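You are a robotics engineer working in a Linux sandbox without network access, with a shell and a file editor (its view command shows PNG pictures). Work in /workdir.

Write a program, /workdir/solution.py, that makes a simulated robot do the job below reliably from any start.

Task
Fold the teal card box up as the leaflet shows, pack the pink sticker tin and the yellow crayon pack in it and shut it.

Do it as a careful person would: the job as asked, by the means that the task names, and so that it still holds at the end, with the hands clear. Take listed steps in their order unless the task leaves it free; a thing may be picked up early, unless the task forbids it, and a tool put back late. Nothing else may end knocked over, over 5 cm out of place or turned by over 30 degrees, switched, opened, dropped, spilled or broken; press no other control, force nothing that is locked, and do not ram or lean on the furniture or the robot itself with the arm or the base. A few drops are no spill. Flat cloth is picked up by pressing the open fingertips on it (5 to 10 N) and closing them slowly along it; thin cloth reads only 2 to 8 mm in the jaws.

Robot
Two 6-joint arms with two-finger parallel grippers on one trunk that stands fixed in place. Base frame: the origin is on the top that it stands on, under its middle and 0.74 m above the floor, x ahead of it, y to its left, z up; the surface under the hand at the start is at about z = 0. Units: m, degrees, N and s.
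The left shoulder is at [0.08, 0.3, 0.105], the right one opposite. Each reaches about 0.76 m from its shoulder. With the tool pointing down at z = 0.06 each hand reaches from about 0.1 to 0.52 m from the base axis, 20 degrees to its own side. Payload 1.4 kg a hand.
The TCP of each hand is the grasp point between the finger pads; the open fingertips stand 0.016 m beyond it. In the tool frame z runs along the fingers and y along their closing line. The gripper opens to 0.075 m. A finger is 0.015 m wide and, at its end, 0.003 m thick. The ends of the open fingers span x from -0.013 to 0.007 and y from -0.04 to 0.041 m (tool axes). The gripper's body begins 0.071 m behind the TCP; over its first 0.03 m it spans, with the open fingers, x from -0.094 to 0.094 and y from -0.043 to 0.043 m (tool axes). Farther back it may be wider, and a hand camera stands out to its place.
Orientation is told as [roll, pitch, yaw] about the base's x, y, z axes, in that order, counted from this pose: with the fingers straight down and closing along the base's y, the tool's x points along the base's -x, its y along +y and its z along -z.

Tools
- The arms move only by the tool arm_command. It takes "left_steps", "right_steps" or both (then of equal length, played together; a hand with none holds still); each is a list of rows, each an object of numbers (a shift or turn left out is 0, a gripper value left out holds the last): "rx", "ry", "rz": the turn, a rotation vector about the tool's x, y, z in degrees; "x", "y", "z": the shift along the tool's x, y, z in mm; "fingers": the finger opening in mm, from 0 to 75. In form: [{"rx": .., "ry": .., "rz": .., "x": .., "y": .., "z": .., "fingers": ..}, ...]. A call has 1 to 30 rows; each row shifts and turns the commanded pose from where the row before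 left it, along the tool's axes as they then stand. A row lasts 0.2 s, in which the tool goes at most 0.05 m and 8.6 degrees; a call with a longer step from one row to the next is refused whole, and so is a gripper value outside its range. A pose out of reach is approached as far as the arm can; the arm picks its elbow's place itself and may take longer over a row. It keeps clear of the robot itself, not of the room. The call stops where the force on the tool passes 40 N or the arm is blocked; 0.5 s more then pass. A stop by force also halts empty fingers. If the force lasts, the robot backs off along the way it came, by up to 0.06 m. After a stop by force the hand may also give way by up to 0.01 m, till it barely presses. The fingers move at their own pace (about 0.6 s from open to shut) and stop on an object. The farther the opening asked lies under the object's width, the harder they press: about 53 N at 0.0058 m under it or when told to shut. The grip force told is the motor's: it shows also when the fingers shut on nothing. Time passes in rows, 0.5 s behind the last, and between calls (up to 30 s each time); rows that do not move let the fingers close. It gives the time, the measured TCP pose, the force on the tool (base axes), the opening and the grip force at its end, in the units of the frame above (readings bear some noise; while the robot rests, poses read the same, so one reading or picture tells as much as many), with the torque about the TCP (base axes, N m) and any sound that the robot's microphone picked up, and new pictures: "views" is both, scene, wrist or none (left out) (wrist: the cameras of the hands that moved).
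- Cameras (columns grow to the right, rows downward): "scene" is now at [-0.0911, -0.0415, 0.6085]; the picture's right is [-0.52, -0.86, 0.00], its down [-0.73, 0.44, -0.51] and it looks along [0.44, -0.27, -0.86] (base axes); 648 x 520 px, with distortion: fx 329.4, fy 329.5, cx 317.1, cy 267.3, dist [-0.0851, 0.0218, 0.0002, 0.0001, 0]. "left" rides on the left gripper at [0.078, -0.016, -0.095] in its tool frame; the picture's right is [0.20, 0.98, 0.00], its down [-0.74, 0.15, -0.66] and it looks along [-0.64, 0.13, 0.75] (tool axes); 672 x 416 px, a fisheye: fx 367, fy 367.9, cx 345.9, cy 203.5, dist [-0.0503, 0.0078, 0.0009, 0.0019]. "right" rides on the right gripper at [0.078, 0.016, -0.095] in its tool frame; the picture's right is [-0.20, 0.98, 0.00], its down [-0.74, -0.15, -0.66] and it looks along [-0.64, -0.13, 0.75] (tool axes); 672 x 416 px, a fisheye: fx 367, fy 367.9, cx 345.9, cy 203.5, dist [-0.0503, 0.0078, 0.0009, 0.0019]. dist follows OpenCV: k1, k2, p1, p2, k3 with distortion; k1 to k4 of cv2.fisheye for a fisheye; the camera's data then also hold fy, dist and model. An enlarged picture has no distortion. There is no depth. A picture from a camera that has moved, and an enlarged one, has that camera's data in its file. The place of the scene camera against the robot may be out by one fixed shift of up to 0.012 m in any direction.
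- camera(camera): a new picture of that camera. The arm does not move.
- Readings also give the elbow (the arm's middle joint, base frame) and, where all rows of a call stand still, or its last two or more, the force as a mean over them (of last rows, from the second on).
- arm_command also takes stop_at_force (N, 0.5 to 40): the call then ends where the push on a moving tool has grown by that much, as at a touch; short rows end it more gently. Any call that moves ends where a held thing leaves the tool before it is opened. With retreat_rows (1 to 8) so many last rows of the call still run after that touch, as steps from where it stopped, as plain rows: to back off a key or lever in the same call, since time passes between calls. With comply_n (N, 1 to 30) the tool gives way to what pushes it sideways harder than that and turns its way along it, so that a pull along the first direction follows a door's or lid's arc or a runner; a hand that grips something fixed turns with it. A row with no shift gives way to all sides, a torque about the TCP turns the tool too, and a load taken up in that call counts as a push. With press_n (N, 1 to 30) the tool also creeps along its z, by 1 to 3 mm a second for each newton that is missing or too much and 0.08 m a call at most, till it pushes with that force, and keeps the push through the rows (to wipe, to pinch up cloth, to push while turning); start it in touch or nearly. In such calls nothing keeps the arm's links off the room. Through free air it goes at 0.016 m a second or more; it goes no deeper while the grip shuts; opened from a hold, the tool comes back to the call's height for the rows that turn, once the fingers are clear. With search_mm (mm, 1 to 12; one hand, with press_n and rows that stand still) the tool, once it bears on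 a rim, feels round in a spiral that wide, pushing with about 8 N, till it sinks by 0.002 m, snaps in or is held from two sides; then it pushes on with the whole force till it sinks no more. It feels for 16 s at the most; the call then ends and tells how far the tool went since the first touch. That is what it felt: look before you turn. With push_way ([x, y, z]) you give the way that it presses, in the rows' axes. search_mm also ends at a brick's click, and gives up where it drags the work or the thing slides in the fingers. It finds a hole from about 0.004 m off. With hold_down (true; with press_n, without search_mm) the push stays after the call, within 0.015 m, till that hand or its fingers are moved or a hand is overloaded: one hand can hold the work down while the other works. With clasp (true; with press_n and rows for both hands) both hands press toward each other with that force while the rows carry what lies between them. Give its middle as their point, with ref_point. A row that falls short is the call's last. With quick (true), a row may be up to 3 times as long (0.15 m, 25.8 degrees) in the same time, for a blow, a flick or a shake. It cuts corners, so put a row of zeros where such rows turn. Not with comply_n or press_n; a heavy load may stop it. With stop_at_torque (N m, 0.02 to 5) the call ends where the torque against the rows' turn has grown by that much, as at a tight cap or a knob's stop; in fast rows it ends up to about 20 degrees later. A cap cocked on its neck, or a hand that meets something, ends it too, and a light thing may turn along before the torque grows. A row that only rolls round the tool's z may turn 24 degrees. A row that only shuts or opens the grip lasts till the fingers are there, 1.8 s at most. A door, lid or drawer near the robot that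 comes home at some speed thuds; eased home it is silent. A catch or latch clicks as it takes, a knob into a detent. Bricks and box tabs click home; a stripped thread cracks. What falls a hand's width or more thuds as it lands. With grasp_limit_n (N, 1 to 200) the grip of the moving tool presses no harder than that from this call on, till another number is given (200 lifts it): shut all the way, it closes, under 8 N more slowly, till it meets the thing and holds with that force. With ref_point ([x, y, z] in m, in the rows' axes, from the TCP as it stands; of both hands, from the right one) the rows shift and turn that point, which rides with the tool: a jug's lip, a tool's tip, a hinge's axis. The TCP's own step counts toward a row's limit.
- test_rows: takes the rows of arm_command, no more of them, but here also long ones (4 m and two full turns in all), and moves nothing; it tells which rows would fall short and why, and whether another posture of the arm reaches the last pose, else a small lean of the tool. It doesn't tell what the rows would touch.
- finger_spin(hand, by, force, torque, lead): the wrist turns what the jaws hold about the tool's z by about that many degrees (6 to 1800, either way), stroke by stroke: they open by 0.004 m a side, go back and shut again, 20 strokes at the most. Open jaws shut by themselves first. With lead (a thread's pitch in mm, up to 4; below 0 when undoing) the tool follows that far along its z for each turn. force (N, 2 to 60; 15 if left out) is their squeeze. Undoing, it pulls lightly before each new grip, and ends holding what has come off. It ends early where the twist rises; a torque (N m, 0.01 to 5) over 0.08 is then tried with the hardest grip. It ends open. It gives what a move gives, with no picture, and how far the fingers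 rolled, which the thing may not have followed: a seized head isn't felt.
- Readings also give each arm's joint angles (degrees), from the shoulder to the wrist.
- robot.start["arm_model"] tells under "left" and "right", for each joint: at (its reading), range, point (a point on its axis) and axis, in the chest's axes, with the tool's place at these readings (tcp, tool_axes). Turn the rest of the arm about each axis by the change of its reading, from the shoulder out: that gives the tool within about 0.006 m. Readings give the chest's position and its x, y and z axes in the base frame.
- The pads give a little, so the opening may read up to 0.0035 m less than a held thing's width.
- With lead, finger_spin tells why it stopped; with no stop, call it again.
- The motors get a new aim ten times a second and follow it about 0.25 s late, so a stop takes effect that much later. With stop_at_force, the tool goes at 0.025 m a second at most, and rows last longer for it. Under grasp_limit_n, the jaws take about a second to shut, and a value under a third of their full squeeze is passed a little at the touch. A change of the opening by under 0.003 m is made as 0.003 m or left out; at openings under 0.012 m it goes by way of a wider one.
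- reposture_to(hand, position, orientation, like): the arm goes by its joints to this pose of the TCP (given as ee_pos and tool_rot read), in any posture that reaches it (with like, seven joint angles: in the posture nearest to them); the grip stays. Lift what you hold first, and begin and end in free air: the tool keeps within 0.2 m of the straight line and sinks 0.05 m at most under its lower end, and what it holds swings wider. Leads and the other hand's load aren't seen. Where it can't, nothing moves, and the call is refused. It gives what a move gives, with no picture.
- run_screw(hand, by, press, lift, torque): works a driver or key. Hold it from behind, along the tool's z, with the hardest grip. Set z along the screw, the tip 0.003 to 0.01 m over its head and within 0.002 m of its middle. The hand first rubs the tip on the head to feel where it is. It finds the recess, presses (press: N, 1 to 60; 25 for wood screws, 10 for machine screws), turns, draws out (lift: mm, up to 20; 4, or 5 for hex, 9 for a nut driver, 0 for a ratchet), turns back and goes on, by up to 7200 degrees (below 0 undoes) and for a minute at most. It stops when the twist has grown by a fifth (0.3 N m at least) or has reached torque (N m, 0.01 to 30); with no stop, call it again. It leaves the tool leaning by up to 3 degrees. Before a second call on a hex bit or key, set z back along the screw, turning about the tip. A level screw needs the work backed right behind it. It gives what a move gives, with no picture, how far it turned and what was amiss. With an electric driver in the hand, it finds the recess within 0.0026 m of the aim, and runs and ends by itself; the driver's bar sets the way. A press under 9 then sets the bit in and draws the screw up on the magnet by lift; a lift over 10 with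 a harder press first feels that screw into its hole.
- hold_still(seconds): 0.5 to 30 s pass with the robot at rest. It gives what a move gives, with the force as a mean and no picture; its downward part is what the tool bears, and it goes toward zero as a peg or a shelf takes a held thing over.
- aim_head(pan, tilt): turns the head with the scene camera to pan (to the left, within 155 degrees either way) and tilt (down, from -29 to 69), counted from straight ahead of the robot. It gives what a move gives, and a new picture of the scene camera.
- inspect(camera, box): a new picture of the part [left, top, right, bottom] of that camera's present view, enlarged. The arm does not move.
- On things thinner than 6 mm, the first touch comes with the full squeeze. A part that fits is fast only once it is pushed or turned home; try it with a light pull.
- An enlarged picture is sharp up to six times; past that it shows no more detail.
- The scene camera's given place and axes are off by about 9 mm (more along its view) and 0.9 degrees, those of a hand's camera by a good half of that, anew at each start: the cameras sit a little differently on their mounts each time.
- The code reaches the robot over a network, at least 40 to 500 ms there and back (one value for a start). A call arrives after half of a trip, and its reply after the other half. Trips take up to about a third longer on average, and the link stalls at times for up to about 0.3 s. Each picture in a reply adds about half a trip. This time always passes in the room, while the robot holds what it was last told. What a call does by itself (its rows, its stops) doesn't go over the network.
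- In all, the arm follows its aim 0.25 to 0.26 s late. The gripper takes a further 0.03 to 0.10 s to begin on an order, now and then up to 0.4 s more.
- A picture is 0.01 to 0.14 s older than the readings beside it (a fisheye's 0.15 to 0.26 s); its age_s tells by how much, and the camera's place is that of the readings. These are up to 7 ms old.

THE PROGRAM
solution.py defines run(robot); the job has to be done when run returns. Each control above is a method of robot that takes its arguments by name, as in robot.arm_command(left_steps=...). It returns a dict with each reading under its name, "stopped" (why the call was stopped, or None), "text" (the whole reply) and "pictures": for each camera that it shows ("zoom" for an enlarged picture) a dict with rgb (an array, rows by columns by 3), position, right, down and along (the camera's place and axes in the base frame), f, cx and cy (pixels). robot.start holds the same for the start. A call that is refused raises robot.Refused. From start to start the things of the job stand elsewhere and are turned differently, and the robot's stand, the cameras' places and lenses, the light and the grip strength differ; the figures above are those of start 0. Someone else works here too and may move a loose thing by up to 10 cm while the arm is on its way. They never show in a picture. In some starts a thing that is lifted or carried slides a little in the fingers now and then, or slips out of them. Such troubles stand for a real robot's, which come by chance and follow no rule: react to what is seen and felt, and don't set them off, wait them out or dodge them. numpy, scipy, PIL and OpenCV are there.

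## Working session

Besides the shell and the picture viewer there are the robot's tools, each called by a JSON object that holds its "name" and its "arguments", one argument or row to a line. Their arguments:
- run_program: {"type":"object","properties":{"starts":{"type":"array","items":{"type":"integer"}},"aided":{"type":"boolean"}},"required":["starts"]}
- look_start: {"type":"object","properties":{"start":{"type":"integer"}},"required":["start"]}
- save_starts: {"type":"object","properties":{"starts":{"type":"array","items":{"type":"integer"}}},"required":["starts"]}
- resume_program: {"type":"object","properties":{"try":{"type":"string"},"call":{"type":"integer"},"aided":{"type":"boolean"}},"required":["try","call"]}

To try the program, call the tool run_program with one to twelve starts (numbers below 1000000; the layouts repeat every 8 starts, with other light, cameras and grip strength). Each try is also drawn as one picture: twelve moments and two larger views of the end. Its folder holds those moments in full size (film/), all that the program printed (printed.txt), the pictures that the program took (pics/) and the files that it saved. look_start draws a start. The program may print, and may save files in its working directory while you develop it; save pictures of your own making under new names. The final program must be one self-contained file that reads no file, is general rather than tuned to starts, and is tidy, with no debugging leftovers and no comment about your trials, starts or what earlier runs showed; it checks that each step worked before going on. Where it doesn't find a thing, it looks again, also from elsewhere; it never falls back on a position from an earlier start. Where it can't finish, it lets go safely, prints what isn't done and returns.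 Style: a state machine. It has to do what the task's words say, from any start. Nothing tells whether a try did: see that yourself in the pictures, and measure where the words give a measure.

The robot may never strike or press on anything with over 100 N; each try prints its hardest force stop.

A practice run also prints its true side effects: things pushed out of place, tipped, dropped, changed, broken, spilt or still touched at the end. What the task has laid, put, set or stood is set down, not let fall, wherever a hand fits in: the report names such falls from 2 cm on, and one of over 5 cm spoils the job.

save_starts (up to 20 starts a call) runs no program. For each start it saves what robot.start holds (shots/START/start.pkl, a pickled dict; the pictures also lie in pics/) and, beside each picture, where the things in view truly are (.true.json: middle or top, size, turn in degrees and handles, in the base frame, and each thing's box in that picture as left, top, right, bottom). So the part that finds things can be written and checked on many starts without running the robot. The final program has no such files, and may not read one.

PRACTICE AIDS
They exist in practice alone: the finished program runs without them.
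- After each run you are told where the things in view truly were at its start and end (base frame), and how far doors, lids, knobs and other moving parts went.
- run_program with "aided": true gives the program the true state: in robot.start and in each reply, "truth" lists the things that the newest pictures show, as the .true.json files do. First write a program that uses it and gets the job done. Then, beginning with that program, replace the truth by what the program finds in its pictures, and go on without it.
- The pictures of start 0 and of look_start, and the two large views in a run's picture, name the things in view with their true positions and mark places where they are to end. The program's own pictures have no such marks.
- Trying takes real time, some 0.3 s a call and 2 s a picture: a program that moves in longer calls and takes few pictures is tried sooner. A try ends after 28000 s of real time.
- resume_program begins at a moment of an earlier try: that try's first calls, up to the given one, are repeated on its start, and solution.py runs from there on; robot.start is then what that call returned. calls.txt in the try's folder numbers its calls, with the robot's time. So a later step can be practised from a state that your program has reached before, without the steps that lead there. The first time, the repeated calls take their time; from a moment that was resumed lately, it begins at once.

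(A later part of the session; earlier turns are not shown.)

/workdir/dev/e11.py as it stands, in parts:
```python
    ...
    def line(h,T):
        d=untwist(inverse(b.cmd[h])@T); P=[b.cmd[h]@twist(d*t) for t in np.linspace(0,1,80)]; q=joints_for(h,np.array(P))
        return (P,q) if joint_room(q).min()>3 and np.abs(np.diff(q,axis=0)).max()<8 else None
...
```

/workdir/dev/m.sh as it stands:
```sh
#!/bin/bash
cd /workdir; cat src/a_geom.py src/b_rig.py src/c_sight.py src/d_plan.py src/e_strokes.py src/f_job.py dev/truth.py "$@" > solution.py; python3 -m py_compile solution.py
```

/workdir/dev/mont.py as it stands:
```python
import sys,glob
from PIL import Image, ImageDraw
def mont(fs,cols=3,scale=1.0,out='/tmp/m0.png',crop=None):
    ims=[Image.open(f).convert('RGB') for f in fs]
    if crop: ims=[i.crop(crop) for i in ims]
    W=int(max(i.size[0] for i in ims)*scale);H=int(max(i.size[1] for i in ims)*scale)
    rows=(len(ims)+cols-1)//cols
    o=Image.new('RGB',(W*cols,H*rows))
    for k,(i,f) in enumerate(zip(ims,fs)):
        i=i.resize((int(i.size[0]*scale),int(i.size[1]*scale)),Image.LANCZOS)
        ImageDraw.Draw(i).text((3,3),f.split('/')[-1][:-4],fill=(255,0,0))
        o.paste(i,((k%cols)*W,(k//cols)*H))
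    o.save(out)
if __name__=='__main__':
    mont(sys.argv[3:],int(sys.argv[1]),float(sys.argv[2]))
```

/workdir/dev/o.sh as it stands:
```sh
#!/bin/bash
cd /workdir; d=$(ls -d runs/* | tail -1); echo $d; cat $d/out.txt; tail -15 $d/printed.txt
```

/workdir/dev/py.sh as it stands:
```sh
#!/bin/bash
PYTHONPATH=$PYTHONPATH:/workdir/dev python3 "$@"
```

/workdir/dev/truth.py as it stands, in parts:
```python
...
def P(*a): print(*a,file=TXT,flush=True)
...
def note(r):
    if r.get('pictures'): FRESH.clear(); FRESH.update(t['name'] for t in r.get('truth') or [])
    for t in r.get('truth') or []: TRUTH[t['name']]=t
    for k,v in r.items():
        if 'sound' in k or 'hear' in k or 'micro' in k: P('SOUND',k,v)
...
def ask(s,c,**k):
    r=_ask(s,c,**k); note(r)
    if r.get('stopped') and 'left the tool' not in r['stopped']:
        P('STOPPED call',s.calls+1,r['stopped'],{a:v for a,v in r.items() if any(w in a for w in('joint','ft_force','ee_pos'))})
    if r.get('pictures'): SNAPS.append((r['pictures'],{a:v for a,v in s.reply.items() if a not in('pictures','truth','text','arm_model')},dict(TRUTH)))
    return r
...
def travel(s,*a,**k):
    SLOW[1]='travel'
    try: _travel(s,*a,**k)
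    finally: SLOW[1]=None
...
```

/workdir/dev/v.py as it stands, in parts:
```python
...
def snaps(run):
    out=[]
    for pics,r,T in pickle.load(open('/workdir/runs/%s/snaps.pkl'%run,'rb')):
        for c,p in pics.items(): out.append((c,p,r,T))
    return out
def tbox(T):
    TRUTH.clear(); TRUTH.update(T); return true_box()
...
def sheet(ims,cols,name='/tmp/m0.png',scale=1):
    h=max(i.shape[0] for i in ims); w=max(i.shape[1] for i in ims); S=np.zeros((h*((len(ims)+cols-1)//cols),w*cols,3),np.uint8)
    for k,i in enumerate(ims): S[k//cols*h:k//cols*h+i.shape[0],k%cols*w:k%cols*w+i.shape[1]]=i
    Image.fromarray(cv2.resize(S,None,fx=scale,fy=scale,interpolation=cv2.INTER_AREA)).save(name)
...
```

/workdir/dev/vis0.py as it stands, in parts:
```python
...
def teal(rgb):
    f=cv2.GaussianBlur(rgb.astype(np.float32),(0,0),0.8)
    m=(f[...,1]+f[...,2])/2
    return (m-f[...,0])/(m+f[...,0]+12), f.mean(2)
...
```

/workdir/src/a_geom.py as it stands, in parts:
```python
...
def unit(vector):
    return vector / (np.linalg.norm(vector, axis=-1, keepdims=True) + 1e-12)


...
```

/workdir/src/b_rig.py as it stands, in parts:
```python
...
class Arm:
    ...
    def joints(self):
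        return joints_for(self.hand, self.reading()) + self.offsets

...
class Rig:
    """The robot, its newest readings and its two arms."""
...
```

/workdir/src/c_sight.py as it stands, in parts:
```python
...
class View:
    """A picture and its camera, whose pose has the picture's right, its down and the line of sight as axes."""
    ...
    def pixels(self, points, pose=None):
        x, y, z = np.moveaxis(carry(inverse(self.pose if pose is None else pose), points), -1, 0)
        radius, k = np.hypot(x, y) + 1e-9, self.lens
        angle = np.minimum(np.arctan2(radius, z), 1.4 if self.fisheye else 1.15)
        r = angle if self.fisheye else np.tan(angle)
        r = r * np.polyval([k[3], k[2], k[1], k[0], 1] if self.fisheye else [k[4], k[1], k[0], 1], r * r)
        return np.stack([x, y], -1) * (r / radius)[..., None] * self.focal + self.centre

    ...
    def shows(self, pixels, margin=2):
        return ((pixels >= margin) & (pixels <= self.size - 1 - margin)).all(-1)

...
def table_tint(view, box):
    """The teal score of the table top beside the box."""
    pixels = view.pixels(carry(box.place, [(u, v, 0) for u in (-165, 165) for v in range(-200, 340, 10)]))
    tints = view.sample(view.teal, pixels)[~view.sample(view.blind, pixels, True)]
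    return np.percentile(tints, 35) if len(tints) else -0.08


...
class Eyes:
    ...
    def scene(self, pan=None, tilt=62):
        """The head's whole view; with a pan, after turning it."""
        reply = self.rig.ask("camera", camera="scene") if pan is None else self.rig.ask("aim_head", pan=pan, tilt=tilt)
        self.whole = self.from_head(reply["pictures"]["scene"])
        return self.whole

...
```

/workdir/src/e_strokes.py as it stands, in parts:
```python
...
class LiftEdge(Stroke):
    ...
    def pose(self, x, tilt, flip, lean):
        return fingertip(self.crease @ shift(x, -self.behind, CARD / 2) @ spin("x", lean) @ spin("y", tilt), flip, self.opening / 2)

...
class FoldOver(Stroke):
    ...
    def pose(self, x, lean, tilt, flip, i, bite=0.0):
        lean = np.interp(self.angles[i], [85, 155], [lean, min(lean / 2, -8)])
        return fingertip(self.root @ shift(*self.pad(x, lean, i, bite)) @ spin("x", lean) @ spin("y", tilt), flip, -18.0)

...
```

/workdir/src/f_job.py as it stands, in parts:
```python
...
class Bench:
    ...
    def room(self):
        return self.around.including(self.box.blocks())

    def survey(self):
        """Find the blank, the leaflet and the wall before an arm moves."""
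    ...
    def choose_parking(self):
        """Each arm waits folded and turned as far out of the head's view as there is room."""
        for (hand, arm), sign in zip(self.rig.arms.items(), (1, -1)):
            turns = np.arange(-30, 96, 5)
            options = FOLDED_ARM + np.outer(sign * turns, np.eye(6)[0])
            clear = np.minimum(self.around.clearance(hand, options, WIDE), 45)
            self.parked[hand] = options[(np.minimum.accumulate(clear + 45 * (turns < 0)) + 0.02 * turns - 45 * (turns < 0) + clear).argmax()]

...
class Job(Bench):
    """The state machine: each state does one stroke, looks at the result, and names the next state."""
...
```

View /workdir/runs/057_start0/film.png

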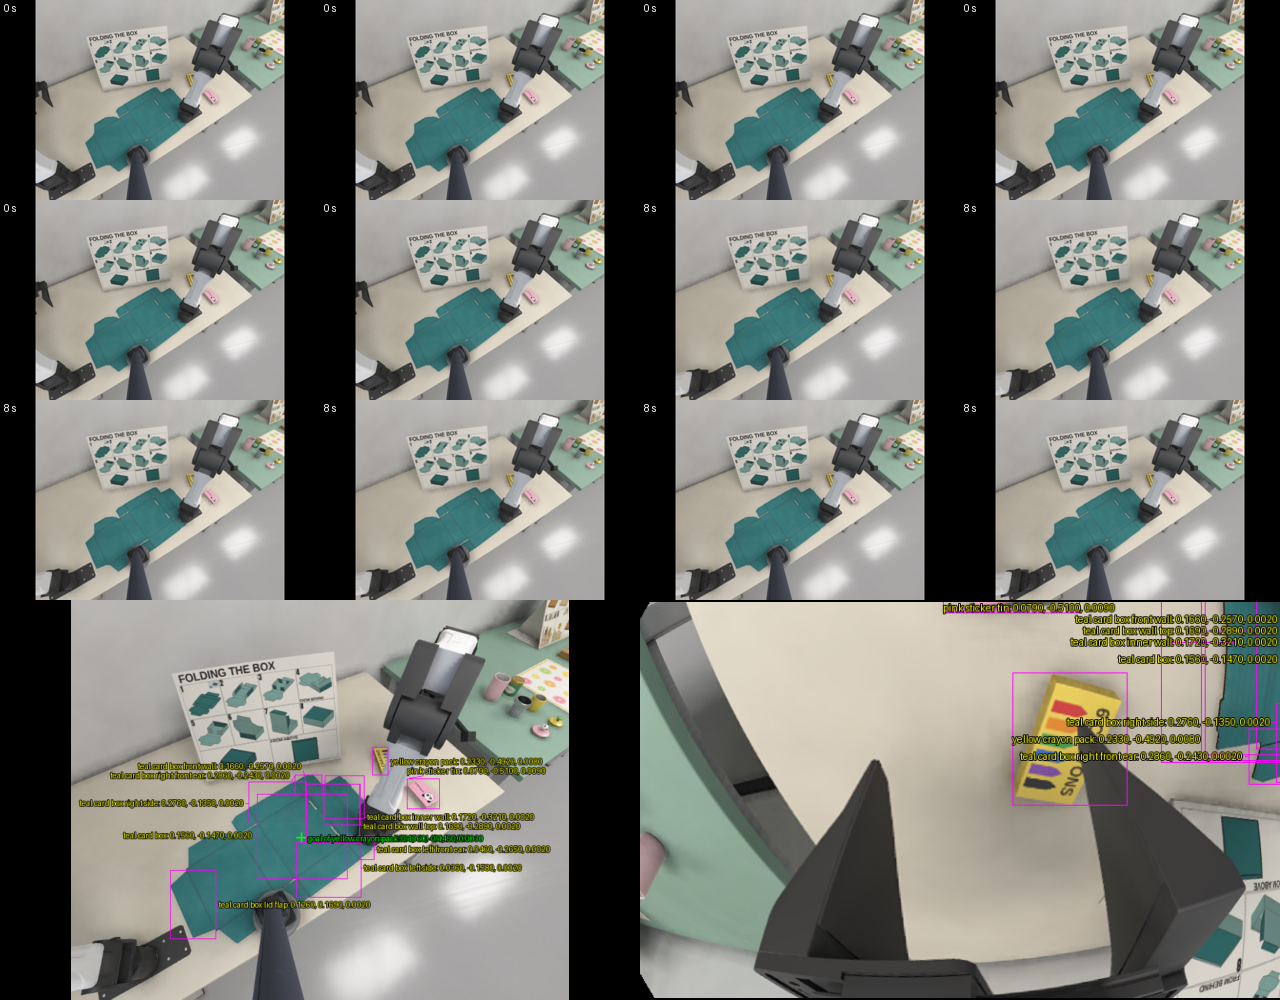

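```bash
cd /workdir; grep STOPPED runs/057_start0/out.txt; cat runs/057_start0/calls.txt; grep -h blocked runs/05[0-5]*/out.txt | cut -c1-600
```

```text
STOPPED call 3 stopped in row 21 (left hand): the arm was blocked; the commanded pose is now the measured one {'left_ee_pos': [0.1459, 0.5442, 0.1899], 'left_ft_force': [-0.3, -0.1, 0.8], 'left_joint angles': [-70.6, -1.6, 0.0, 90.4, 80.3, 90.0, 0.1], 'right_ee_pos': [0.1586, -0.5399, 0.1308], 'right_ft_force': [0.3, -0.1, -0.5], 'right_joint angles': [-59.0, 1.2, 0.0, 102.2, 76.3, 90.5, -58.8], "left joints allow a turn about the tool's z of": [120.0, -120.0]}
1 0.2 s camera
2 3.4 s reposture_to
3 8.3 s arm_command
<run_path>.Hitch: left arm: stopped in row 5 (left hand): the arm was blocked; the commanded pose is now the measured one
```

```bash
cd /workdir; cat > /tmp/x.py <<'E'

def run(robot):
    rig=Rig(robot); b=Job(rig); b.survey(); b.choose_parking(); P(b.parked)
    rig.ask('aim_head',pan=85,tilt=40)
    arm=rig.arms['left']; q0=arm.joints()
    for k in range(4):
        for goal in b.parked['left'],q0:
            try: arm.travel(goal,b.room()); P('ok',arm.joints(),rig.reply['time_s'])
            except Hitch as h: P(h,arm.joints()); rig.ask('camera',camera='scene')
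    arm.travel(b.parked['left'],b.room()); rig.ask('camera',camera='scene')
E
dev/m.sh /tmp/x.py
```

```text
(no output)
```

{"name": "run_program", "arguments": {
  "starts": [0]
}}

```text
start 0: the program crashed; ended at 53 s after 20 calls; force stops 0; side effects: none; picture: runs/058_start0/film.png
truly, at the start (base frame, m): teal card box middle [0.156, -0.147, 0.002], turned 5.0 degrees; pink sticker tin middle [0.079, -0.51, 0.009], turned -1.0 degrees; teal card box inside top [0.156, -0.145, 0.003], turned 5.0 degrees; yellow crayon pack middle [0.233, -0.492, 0.008], turned -22.0 degrees; teal card box inner wall middle [0.172, -0.321, 0.002], turned to -0.0 degrees (shut 90.0, open 0.0); teal card box wall top middle [0.169, -0.289, 0.002], turned to -0.0 degrees (shut 90.0, open 0.0); teal card box right lid wing middle [0.244, 0.082, 0.002], turned to 0.0 degrees (shut 90.0, open 0.0); teal card box front wall middle [0.166, -0.257, 0.002], turned to -0.0 degrees (shut 90.0, open 0.0); teal card box left front ear middle [0.046, -0.265, 0.002], turned to -0.0 degrees (shut 90.0, open 0.0); teal card box lid flap middle [0.126, 0.169, 0.002], turned to 0.0 degrees (shut 90.0, open 0.0); teal card box right front ear middle [0.286, -0.243, 0.002], turned to -0.0 degrees (shut 90.0, open 0.0); teal card box lid middle [0.136, 0.069, 0.002], turned to 0.0 degrees (shut 90.0, open 0.0); teal card box right back ear middle [0.266, -0.028, 0.002], turned to 0.0 degrees (shut 90.0, open 0.0); teal card box left side middle [0.036, -0.158, 0.002], turned to 0.0 degrees (shut 90.0, open 0.0); teal card box back wall middle [0.145, -0.036, 0.002], turned to -0.0 degrees (shut 90.0, open 0.0); teal card box right side middle [0.276, -0.135, 0.002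], turned to -0.0 degrees (shut 90.0, open 0.0)
truly, at the end (base frame, m): teal card box middle [0.156, -0.147, 0.002], turned 5.0 degrees; pink sticker tin middle [0.079, -0.51, 0.009], turned -1.0 degrees; yellow crayon pack middle [0.233, -0.492, 0.008], turned -22.0 degrees; teal card box inner wall middle [0.172, -0.321, 0.002], turned to -0.0 degrees (shut 90.0, open 0.0); teal card box wall top middle [0.169, -0.289, 0.002], turned to -0.0 degrees (shut 90.0, open 0.0); teal card box front wall middle [0.166, -0.257, 0.002], turned to -0.0 degrees (shut 90.0, open 0.0); teal card box right front ear middle [0.286, -0.243, 0.002], turned to -0.0 degrees (shut 90.0, open 0.0); teal card box lid flap middle [0.126, 0.169, 0.002], turned to 0.0 degrees (shut 90.0, open 0.0); teal card box right side middle [0.276, -0.135, 0.002], turned to -0.0 degrees (shut 90.0, open 0.0)
truly, parts that move: teal card box inner wall turns from 90 (shut) to 0 (open) degrees: -0 at the start, -0 to -0 on the way, -0 at the end; teal card box wall top turns from 90 (shut) to 0 (open) degrees: -0 at the start, -0 to -0 on the way, -0 at the end; teal card box right lid wing turns from 90 (shut) to 0 (open) degrees: 0 at the start, 0 to 0 on the way, 0 at the end; teal card box front wall turns from 90 (shut) to 0 (open) degrees: -0 at the start, -0 to -0 on the way, -0 at the end; teal card box left front ear turns from 90 (shut) to 0 (open) degrees: -0 at the start, -0 to -0 on the way, -0 at the end; teal card box lid flap turns from 90 (shut) to 0 (open) degrees: 0 at the start, 0 to 0 on the way, 0 at the end; teal card box right front ear turns from 90 (shut) to 0 (open) degrees: -0 at the start, -0 to -0 on the way, -0 at the end; teal card box lid turns from 90 (shut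) to 0 (open) degrees: 0 at the start, 0 to 0 on the way, 0 at the end
Traceback (most recent call last):
  File "solution.py", line 1820, in run
    arm.travel(b.parked['left'],b.room()); rig.ask('camera',camera='scene')
    ~~~~~~~~~~^^^^^^^^^^^^^^^^^^^^^^^^^^^
  File "solution.py", line 1796, in travel
    try: _travel(s,*a,**k)
         ~~~~~~~^^^^^^^^^^
  File "solution.py", line 475, in travel
    self.play(pose_at(self.hand, np.vstack([joint_line(a, b, 5.0)[1:] for a, b in zip(way, way[1:])])), gap, **options)
    ~~~~~~~~~^^^^^^^^^^^^^^^^^^^^^^^^^^^^^^^^^^^^^^^^^^^^^^^^^^^^^^^^^^^^^^^^^^^^^^^^^^^^^^^^^^^^^^^^^^^^^^^^^^^^^^^^^^
  File "solution.py", line 1789, in play
    if not n or len(poses)<=n or 'press_n' in k or SLOW[1]: return _play(s,poses,gaps,**k)
                                                                   ~~~~~^^^^^^^^^^^^^^^^^^
  File "solution.py", line 420, in play
    raise Hitch(f"{self.hand} arm: {trouble}")
<run_path>.Hitch: left arm: stopped in row 20 (left hand): the arm was blocked; the commanded pose is now the measured one
```

```bash
cd /workdir; dev/o.sh | cut -c1-250; ls runs/058_start0/pics; python3 dev/mont.py 3 0.8 runs/058_start0/pics/*scene.png
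```

```text
runs/058_start0
{'left': array([ 95., -10.,  95.,  80.,   0.,   0.]), 'right': array([-95., -10.,  95.,  80.,   0.,   0.])}
STOPPED call 4 stopped in row 20 (left hand): the arm was blocked; the commanded pose is now the measured one {'left_ee_pos': [0.1631, 0.544, 0.1878], 'left_ft_force': [-0.3, -0.9, -1.2], 'left_joint angles': [-67.1, 0.2, 0.0, 89.1, 80.4, 90.0, 0.1],
left arm: stopped in row 20 (left hand): the arm was blocked; the commanded pose is now the measured one [67.1  0.2 89.  80.5  0.  -0.1]
ok [-0.2 24.3 75.6 79.7 -0.3 -0.4] 16.4
STOPPED call 8 stopped in row 21 (left hand): the arm was blocked; the commanded pose is now the measured one {'left_ee_pos': [0.1471, 0.5439, 0.1899], 'left_ft_force': [-0.6, 1.7, 0.2], 'left_joint angles': [-70.2, -1.3, 0.0, 90.0, 80.6, 90.2, 0.0],
left arm: stopped in row 21 (left hand): the arm was blocked; the commanded pose is now the measured one [70.2 -1.3 90.  80.6  0.2  0. ]
ok [-0.2 24.2 75.5 79.7 -0.2 -0.5] 27.3
STOPPED call 12 stopped in row 20 (left hand): the arm was blocked; the commanded pose is now the measured one {'left_ee_pos': [0.165, 0.5439, 0.1871], 'left_ft_force': [0.0, -1.5, -0.4], 'left_joint angles': [-66.7, 0.4, 0.0, 89.0, 80.4, 90.0, 0.1],
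left arm: stopped in row 20 (left hand): the arm was blocked; the commanded pose is now the measured one [66.7  0.4 89.  80.4  0.  -0.1]
ok [-0.3 24.3 75.5 79.7 -0.3 -0.5] 37.6
STOPPED call 16 stopped in row 20 (left hand): the arm was blocked; the commanded pose is now the measured one {'left_ee_pos': [0.1603, 0.5443, 0.1881], 'left_ft_force': [1.1, -0.6, 0.1], 'left_joint angles': [-67.6, -0.1, 0.0, 89.3, 80.3, 90.1, -0.2
left arm: stopped in row 20 (left hand): the arm was blocked; the commanded pose is now the measured one [67.6 -0.1 89.3 80.3  0.1  0.1]
ok [-0.3 24.3 75.6 79.8 -0.3 -0.5] 48.2
STOPPED call 20 stopped in row 20 (left hand): the arm was blocked; the commanded pose is now the measured one {'left_ee_pos': [0.1568, 0.543, 0.1886], 'left_ft_force': [0.5, -1.3, -0.4], 'left_joint angles': [-68.2, -0.2, 0.0, 89.2, 81.0, 90.1, 0.0]
  File "solution.py", line 1820, in run
    arm.travel(b.parked['left'],b.room()); rig.ask('camera',camera='scene')
    ~~~~~~~~~~^^^^^^^^^^^^^^^^^^^^^^^^^^^
  File "solution.py", line 1796, in travel
    try: _travel(s,*a,**k)
         ~~~~~~~^^^^^^^^^^
  File "solution.py", line 475, in travel
    self.play(pose_at(self.hand, np.vstack([joint_line(a, b, 5.0)[1:] for a, b in zip(way, way[1:])])), gap, **options)
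    ~~~~~~~~~^^^^^^^^^^^^^^^^^^^^^^^^^^^^^^^^^^^^^^^^^^^^^^^^^^^^^^^^^^^^^^^^^^^^^^^^^^^^^^^^^^^^^^^^^^^^^^^^^^^^^^^^^^
  File "solution.py", line 1789, in play
    if not n or len(poses)<=n or 'press_n' in k or SLOW[1]: return _play(s,poses,gaps,**k)
                                                                   ~~~~~^^^^^^^^^^^^^^^^^^
  File "solution.py", line 420, in play
    raise Hitch(f"{self.hand} arm: {trouble}")
<run_path>.Hitch: left arm: stopped in row 20 (left hand): the arm was blocked; the commanded pose is now the measured one
000_left.json
000_left.png
000_right.json
000_right.png
000_scene.json
000_scene.png
001_scene.json
001_scene.png
002_scene.json
002_scene.png
006_scene.json
006_scene.png
011_scene.json
011_scene.png
016_scene.json
016_scene.png
021_scene.json
021_scene.png
```

View /tmp/m0.png

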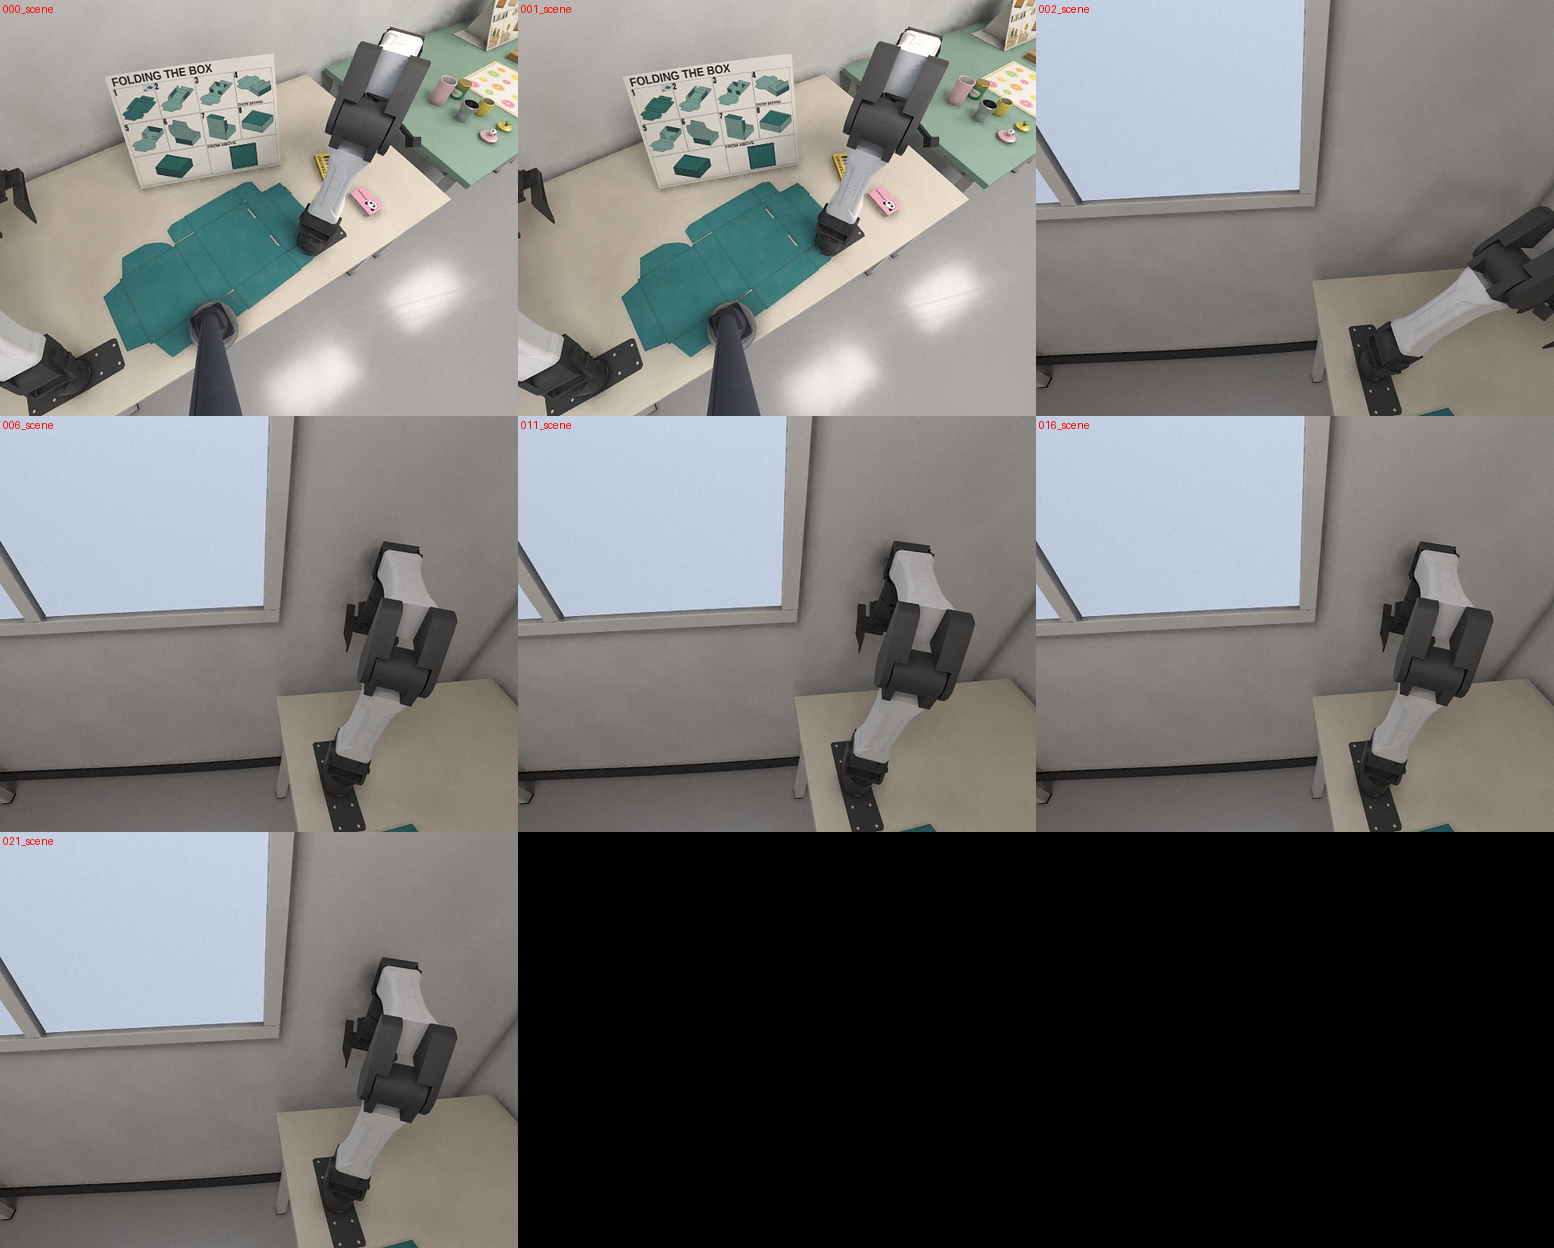

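```bash
cd /workdir; cat > /tmp/x.py <<'E'

def run(robot):
    rig=Rig(robot); b=Job(rig); note(robot.start); b.survey()
    for pan in -50,70,0: b.eyes.scene(pan)
    pickle.dump(SNAPS,open('snaps.pkl','wb'))
E
dev/m.sh /tmp/x.py
```

```text
(no output)
```

{"name": "run_program", "arguments": {
  "starts": [7,2,5],
  "aided": true
}}

```text
start 7: the program ran to its end; ended at 9 s after 4 calls; force stops 0; side effects: none; picture: runs/059_start7/film.png
truly, at the start (base frame, m): teal card box middle [0.261, -0.219, 0.002], turned 52.0 degrees; pink sticker tin middle [0.365, -0.549, 0.009], turned 10.0 degrees; teal card box inside top [0.26, -0.218, 0.003], turned 52.0 degrees; yellow crayon pack middle [0.508, -0.425, 0.008], turned 57.0 degrees; teal card box left front ear middle [0.273, -0.38, 0.002], turned to -0.0 degrees (shut 90.0, open 0.0); teal card box left side middle [0.188, -0.315, 0.002], turned to 0.0 degrees (shut 90.0, open 0.0); teal card box left back ear middle [0.103, -0.249, 0.002], turned to 0.0 degrees (shut 90.0, open 0.0); teal card box front wall middle [0.349, -0.287, 0.002], turned to -0.0 degrees (shut 90.0, open 0.0); card box leaflet middle [0.46, -0.025, 0.133], turned -54.0 degrees; teal card box wall top middle [0.375, -0.307, 0.002], turned to -0.0 degrees (shut 90.0, open 0.0); teal card box right lid wing middle [0.154, 0.002, 0.002], turned to 0.0 degrees (shut 90.0, open 0.0); teal card box inner wall middle [0.4, -0.326, 0.002], turned to -0.0 degrees (shut 90.0, open 0.0); teal card box right back ear middle [0.25, -0.058, 0.002], turned to 0.0 degrees (shut 90.0, open 0.0); teal card box back wall middle [0.174, -0.151, 0.002], turned to -0.0 degrees (shut 90.0, open 0.0); teal card box left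 lid wing middle [0.021, -0.171, 0.002], turned to 0.0 degrees (shut 90.0, open 0.0); teal card box right side middle [0.335, -0.124, 0.002], turned to -0.0 degrees (shut 90.0, open 0.0)
truly, at the end (base frame, m): teal card box middle [0.261, -0.219, 0.002], turned 52.0 degrees; pink sticker tin middle [0.365, -0.549, 0.009], turned 10.0 degrees; teal card box inside top [0.26, -0.218, 0.003], turned 52.0 degrees; yellow crayon pack middle [0.508, -0.425, 0.008], turned 57.0 degrees; teal card box left front ear middle [0.273, -0.38, 0.002], turned to -0.0 degrees (shut 90.0, open 0.0); teal card box left side middle [0.188, -0.315, 0.002], turned to 0.0 degrees (shut 90.0, open 0.0); teal card box left back ear middle [0.103, -0.249, 0.002], turned to 0.0 degrees (shut 90.0, open 0.0); teal card box front wall middle [0.349, -0.287, 0.002], turned to -0.0 degrees (shut 90.0, open 0.0); card box leaflet middle [0.46, -0.025, 0.133], turned -54.0 degrees; teal card box wall top middle [0.375, -0.307, 0.002], turned to -0.0 degrees (shut 90.0, open 0.0); teal card box right lid wing middle [0.154, 0.002, 0.002], turned to 0.0 degrees (shut 90.0, open 0.0); teal card box inner wall middle [0.4, -0.326, 0.002], turned to -0.0 degrees (shut 90.0, open 0.0); teal card box right back ear middle [0.25, -0.058, 0.002], turned to 0.0 degrees (shut 90.0, open 0.0); teal card box back wall middle [0.174, -0.151, 0.002], turned to -0.0 degrees (shut 90.0, open 0.0); teal card box left lid wing middle [0.021, -0.171, 0.002], turned to 0.0 degrees (shut 90.0, open 0.0); teal card box right side middle [0.335, -0.124, 0.002], turned to -0.0 degrees (shut 90.0, open 0.0)
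truly, parts that move: teal card box left front ear turns from 90 (shut) to 0 (open) degrees: -0 at the start, -0 to -0 on the way, -0 at the end; teal card box left side turns from 90 (shut) to 0 (open) degrees: 0 at the start, 0 to 0 on the way, 0 at the end; teal card box left back ear turns from 90 (shut) to 0 (open) degrees: 0 at the start, 0 to 0 on the way, 0 at the end; teal card box front wall turns from 90 (shut) to 0 (open) degrees: -0 at the start, -0 to -0 on the way, -0 at the end; teal card box wall top turns from 90 (shut) to 0 (open) degrees: -0 at the start, -0 to -0 on the way, -0 at the end; teal card box right lid wing turns from 90 (shut) to 0 (open) degrees: 0 at the start, 0 to 0 on the way, 0 at the end; teal card box inner wall turns from 90 (shut) to 0 (open) degrees: -0 at the start, -0 to -0 on the way, -0 at the end; teal card box right back ear turns from 90 (shut) to 0 (open) degrees: 0 at the start, 0 to 0 on the way, 0 at the end

start 2: the program ran to its end; ended at 8 s after 4 calls; force stops 0; side effects: none; picture: runs/059_start2/film.png
truly, at the start (base frame, m): teal card box middle [0.165, 0.125, 0.002], turned 12.0 degrees; pink sticker tin middle [0.037, -0.107, 0.009], turned 11.0 degrees; teal card box inside top [0.165, 0.127, 0.003], turned 12.0 degrees; yellow crayon pack middle [0.219, -0.141, 0.008], turned 6.0 degrees; teal card box right back ear middle [0.261, 0.256, 0.002], turned to 0.0 degrees (shut 90.0, open 0.0); card box leaflet middle [0.459, 0.308, 0.133], turned -76.0 degrees; teal card box right lid wing middle [0.227, 0.363, 0.002], turned to 0.0 degrees (shut 90.0, open 0.0); teal card box right side middle [0.283, 0.15, 0.002], turned to -0.0 degrees (shut 90.0, open 0.0);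 teal card box back wall middle [0.142, 0.234, 0.002], turned to -0.0 degrees (shut 90.0, open 0.0); teal card box lid middle [0.12, 0.337, 0.002], turned to 0.0 degrees (shut 90.0, open 0.0); teal card box lid flap middle [0.1, 0.436, 0.002], turned to 0.0 degrees (shut 90.0, open 0.0); teal card box right front ear middle [0.305, 0.045, 0.002], turned to -0.0 degrees (shut 90.0, open 0.0); teal card box left lid wing middle [0.013, 0.318, 0.002], turned to 0.0 degrees (shut 90.0, open 0.0); teal card box left back ear middle [0.025, 0.206, 0.002], turned to 0.0 degrees (shut 90.0, open 0.0); teal card box front wall middle [0.188, 0.017, 0.002], turned to -0.0 degrees (shut 90.0, open 0.0); teal card box inner wall middle [0.202, -0.046, 0.002], turned to -0.0 degrees (shut 90.0, open 0.0)
truly, at the end (base frame, m): teal card box middle [0.165, 0.125, 0.002], turned 12.0 degrees; pink sticker tin middle [0.037, -0.107, 0.009], turned 11.0 degrees; teal card box inside top [0.165, 0.127, 0.003], turned 12.0 degrees; yellow crayon pack middle [0.219, -0.141, 0.008], turned 6.0 degrees; teal card box right back ear middle [0.261, 0.256, 0.002], turned to 0.0 degrees (shut 90.0, open 0.0); card box leaflet middle [0.459, 0.308, 0.133], turned -76.0 degrees; teal card box right lid wing middle [0.227, 0.363, 0.002], turned to 0.0 degrees (shut 90.0, open 0.0); teal card box right side middle [0.283, 0.15, 0.002], turned to -0.0 degrees (shut 90.0, open 0.0); teal card box back wall middle [0.142, 0.234, 0.002], turned to -0.0 degrees (shut 90.0, open 0.0); teal card box lid middle [0.12, 0.337, 0.002], turned to 0.0 degrees (shut 90.0, open 0.0); teal card box lid flap middle [0.1, 0.436, 0.002], turned to 0.0 degrees (shut 90.0, open 0.0); teal card box right front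 ear middle [0.305, 0.045, 0.002], turned to -0.0 degrees (shut 90.0, open 0.0); teal card box left lid wing middle [0.013, 0.318, 0.002], turned to 0.0 degrees (shut 90.0, open 0.0); teal card box left back ear middle [0.025, 0.206, 0.002], turned to 0.0 degrees (shut 90.0, open 0.0); teal card box front wall middle [0.188, 0.017, 0.002], turned to -0.0 degrees (shut 90.0, open 0.0); teal card box inner wall middle [0.202, -0.046, 0.002], turned to -0.0 degrees (shut 90.0, open 0.0)
truly, parts that move: teal card box right back ear turns from 90 (shut) to 0 (open) degrees: 0 at the start, 0 to 0 on the way, 0 at the end; teal card box right lid wing turns from 90 (shut) to 0 (open) degrees: 0 at the start, 0 to 0 on the way, 0 at the end; teal card box right side turns from 90 (shut) to 0 (open) degrees: -0 at the start, -0 to -0 on the way, -0 at the end; teal card box back wall turns from 90 (shut) to 0 (open) degrees: -0 at the start, -0 to -0 on the way, -0 at the end; teal card box lid turns from 90 (shut) to 0 (open) degrees: 0 at the start, 0 to 0 on the way, 0 at the end; teal card box lid flap turns from 90 (shut) to 0 (open) degrees: 0 at the start, 0 to 0 on the way, 0 at the end; teal card box right front ear turns from 90 (shut) to 0 (open) degrees: -0 at the start, -0 to -0 on the way, -0 at the end; teal card box left lid wing turns from 90 (shut) to 0 (open) degrees: 0 at the start, 0 to 0 on the way, 0 at the end

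start 5: the program ran to its end; ended at 8 s after 4 calls; force stops 0; side effects: none; picture: runs/059_start5/film.png
truly, at the start (base frame, m): teal card box middle [0.184, -0.14, 0.002], turned -8.0 degrees; pink sticker tin middle [0.042, -0.456, 0.009], turned -19.0 degrees; teal card box inside top [0.184, -0.138, 0.003], turned -8.0 degrees; yellow crayon pack middle [0.234, -0.498, 0.008], turned -28.0 degrees; teal card box lid flap middle [0.231, 0.174, 0.002], turned to 0.0 degrees (shut 90.0, open 0.0); teal card box inner wall middle [0.159, -0.313, 0.002], turned to -0.0 degrees (shut 90.0, open 0.0); teal card box right lid wing middle [0.325, 0.062, 0.002], turned to 0.0 degrees (shut 90.0, open 0.0); teal card box wall top middle [0.163, -0.281, 0.002], turned to -0.0 degrees (shut 90.0, open 0.0); teal card box lid middle [0.216, 0.074, 0.002], turned to 0.0 degrees (shut 90.0, open 0.0); teal card box front wall middle [0.168, -0.249, 0.002], turned to -0.0 degrees (shut 90.0, open 0.0); teal card box right front ear middle [0.288, -0.264, 0.002], turned to -0.0 degrees (shut 90.0, open 0.0); teal card box left front ear middle [0.049, -0.228, 0.002], turned to -0.0 degrees (shut 90.0, open 0.0); teal card box left lid wing middle [0.108, 0.094, 0.002], turned to 0.0 degrees (shut 90.0, open 0.0); teal card box right back ear middle [0.319, -0.051, 0.002], turned to 0.0 degrees (shut 90.0, open 0.0); card box leaflet middle [0.527, -0.08, 0.133], turned -83.0 degrees; teal card box back wall middle [0.2, -0.03, 0.002], turned to -0.0 degrees (shut 90.0, open 0.0)
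truly, at the end (base frame, m): teal card box middle [0.184, -0.14, 0.002], turned -8.0 degrees; pink sticker tin middle [0.042, -0.456, 0.009], turned -19.0 degrees; teal card box inside top [0.184, -0.138, 0.003], turned -8.0 degrees; yellow crayon pack middle [0.234, -0.498, 0.008], turned -28.0 degrees; teal card box lid flap middle [0.231, 0.174, 0.002], turned to 0.0 degrees (shut 90.0, open 0.0); teal card box inner wall middle [0.159, -0.313, 0.002], turned to -0.0 degrees (shut 90.0, open 0.0); teal card box right lid wing middle [0.325, 0.062, 0.002], turned to 0.0 degrees (shut 90.0, open 0.0); teal card box wall top middle [0.163, -0.281, 0.002], turned to -0.0 degrees (shut 90.0, open 0.0); teal card box lid middle [0.216, 0.074, 0.002], turned to 0.0 degrees (shut 90.0, open 0.0); teal card box front wall middle [0.168, -0.249, 0.002], turned to -0.0 degrees (shut 90.0, open 0.0); teal card box right front ear middle [0.288, -0.264, 0.002], turned to -0.0 degrees (shut 90.0, open 0.0); teal card box left front ear middle [0.049, -0.228, 0.002], turned to -0.0 degrees (shut 90.0, open 0.0); teal card box left lid wing middle [0.108, 0.094, 0.002], turned to 0.0 degrees (shut 90.0, open 0.0); teal card box right back ear middle [0.319, -0.051, 0.002], turned to 0.0 degrees (shut 90.0, open 0.0); card box leaflet middle [0.527, -0.08, 0.133], turned -83.0 degrees; teal card box back wall middle [0.2, -0.03, 0.002], turned to -0.0 degrees (shut 90.0, open 0.0)
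truly, parts that move: teal card box lid flap turns from 90 (shut) to 0 (open) degrees: 0 at the start, 0 to 0 on the way, 0 at the end; teal card box inner wall turns from 90 (shut) to 0 (open) degrees: -0 at the start, -0 to -0 on the way, -0 at the end; teal card box right lid wing turns from 90 (shut) to 0 (open) degrees: 0 at the start, 0 to 0 on the way, 0 at the end; teal card box wall top turns from 90 (shut) to 0 (open) degrees: -0 at the start, -0 to -0 on the way, -0 at the end; teal card box lid turns from 90 (shut) to 0 (open) degrees: 0 at the start, 0 to 0 on the way, 0 at the end; teal card box front wall turns from 90 (shut) to 0 (open) degrees: -0 at the start, -0 to -0 on the way, -0 at the end; teal card box right front ear turns from 90 (shut) to 0 (open) degrees: -0 at the start, -0 to -0 on the way, -0 at the end; teal card box left front ear turns from 90 (shut) to 0 (open) degrees: -0 at the start, -0 to -0 on the way, -0 at the end
```

```bash
cd /workdir; python3 dev/mont.py 3 0.8 $(for s in 7 2 5; do echo runs/059_start$s/pics/00{3,4,2}_scene.png; done)
```

```text
(no output)
```

View /tmp/m0.png

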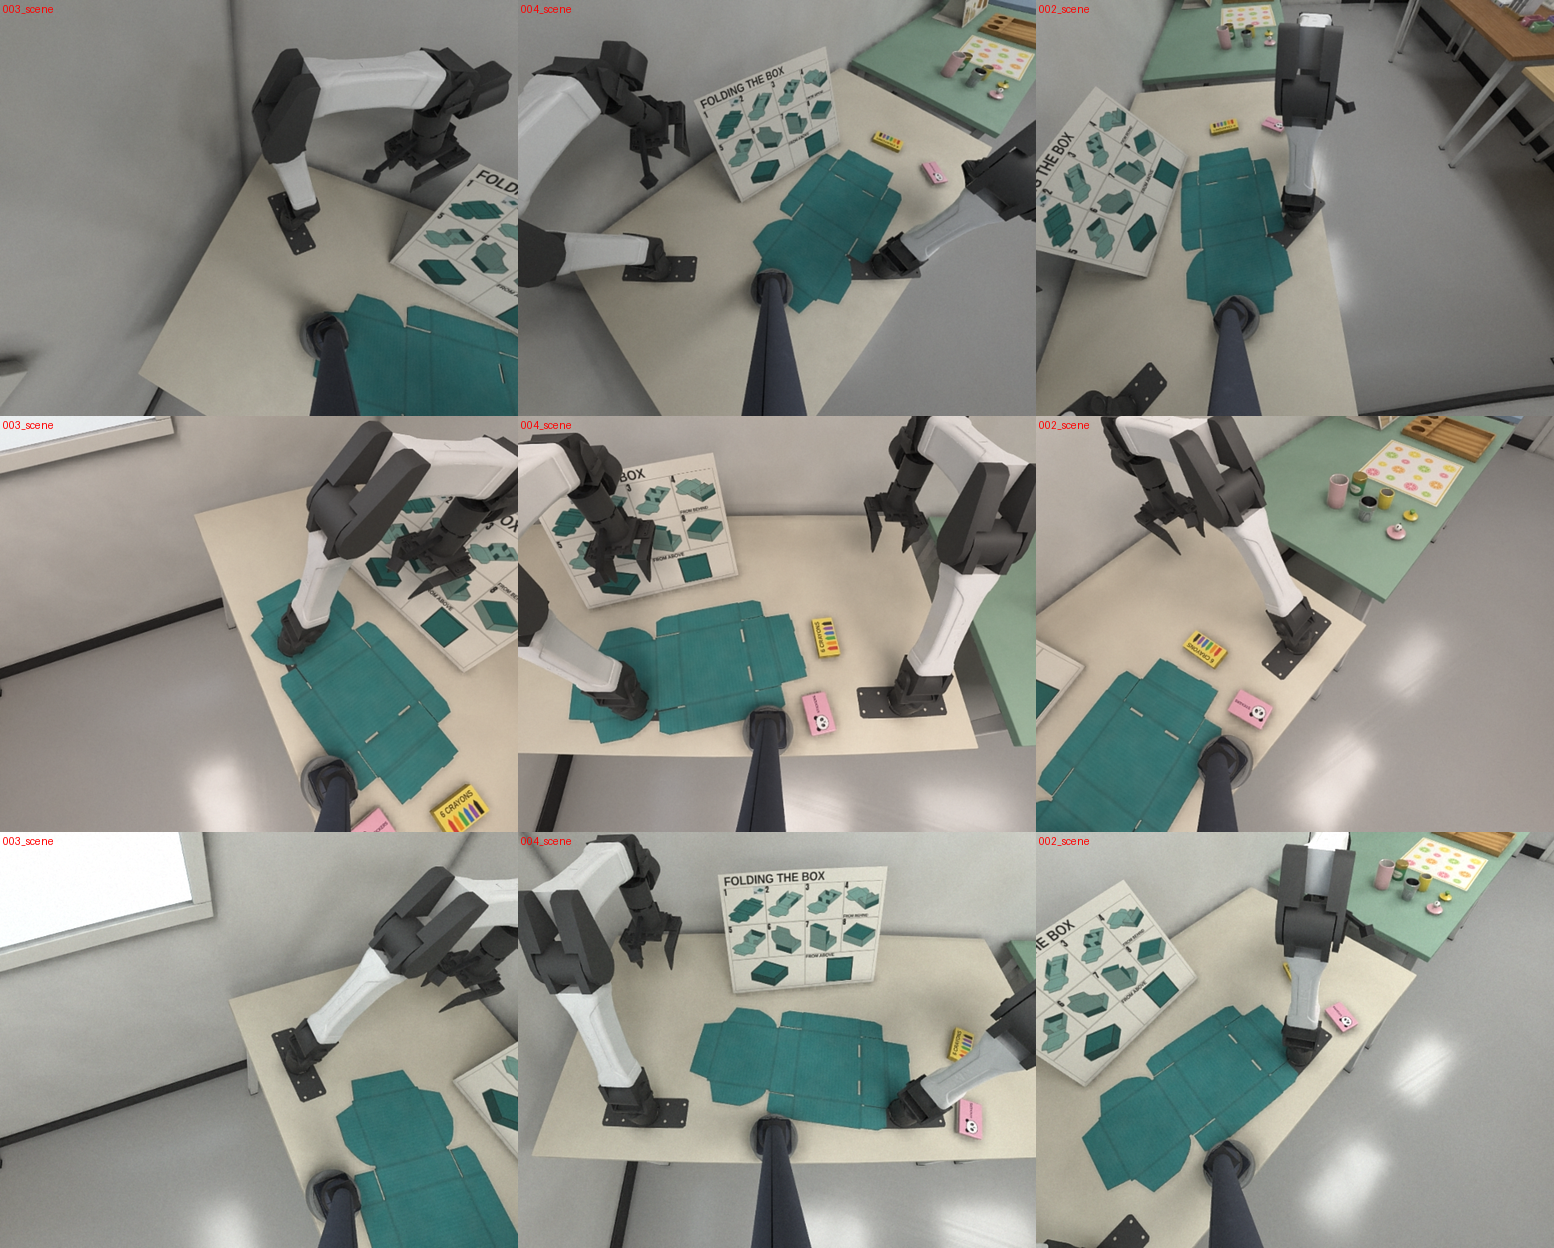

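```bash
cd /workdir; cat > /tmp/y.py <<'E'
from v import *
ims=[];ev=[]
for s in 7,2,5:
    S=snaps('059_start%d'%s); xs=np.arange(1000,-500,-3.); ys=np.arange(1000,-1000,-3.)
    G=np.stack(np.meshgrid(xs,ys,indexing='ij'),-1); G=np.concatenate([G,0*G[...,:1]],-1)
    acc=np.zeros(G.shape); w=np.zeros(G.shape[:2]); 
    box=tbox(S[0][3]); E=np.zeros(G.shape[:2])
    for c,p,r,T in S:
        v=View(p); px=v.pixels(G); ok=v.shows(px)&(unit(G-v.pose[:3,3])@v.pose[:3,2]>.45)
        col,row=np.moveaxis(np.clip(np.rint(px),0,v.size-1).astype(int),-1,0)
        acc+=v.colours[row,col]*ok[...,None]; w+=ok; E+=v.teal[row,col]*ok
    im=(acc/np.maximum(w,1)[...,None]).astype(np.uint8).copy()
    for k in range(-1000,1001,200):
        cv2.line(im,(int((1000-k)/3),0),(int((1000-k)/3),6),(255,0,0)); cv2.line(im,(0,int((1000-k)/3)),(6,int((1000-k)/3)),(255,0,0))
    ims.append(im); t=table_tint(View(S[0][1]),box); print(s,t)
    ev.append(np.repeat(np.clip(128+(E/np.maximum(w,1)-t)*1500,0,255).astype(np.uint8)[...,None],3,-1))
sheet(ims+ev,3,scale=.8)
E
dev/py.sh /tmp/y.py
```

```text
7 -0.05786334
2 -0.09361588
5 -0.06373565
```

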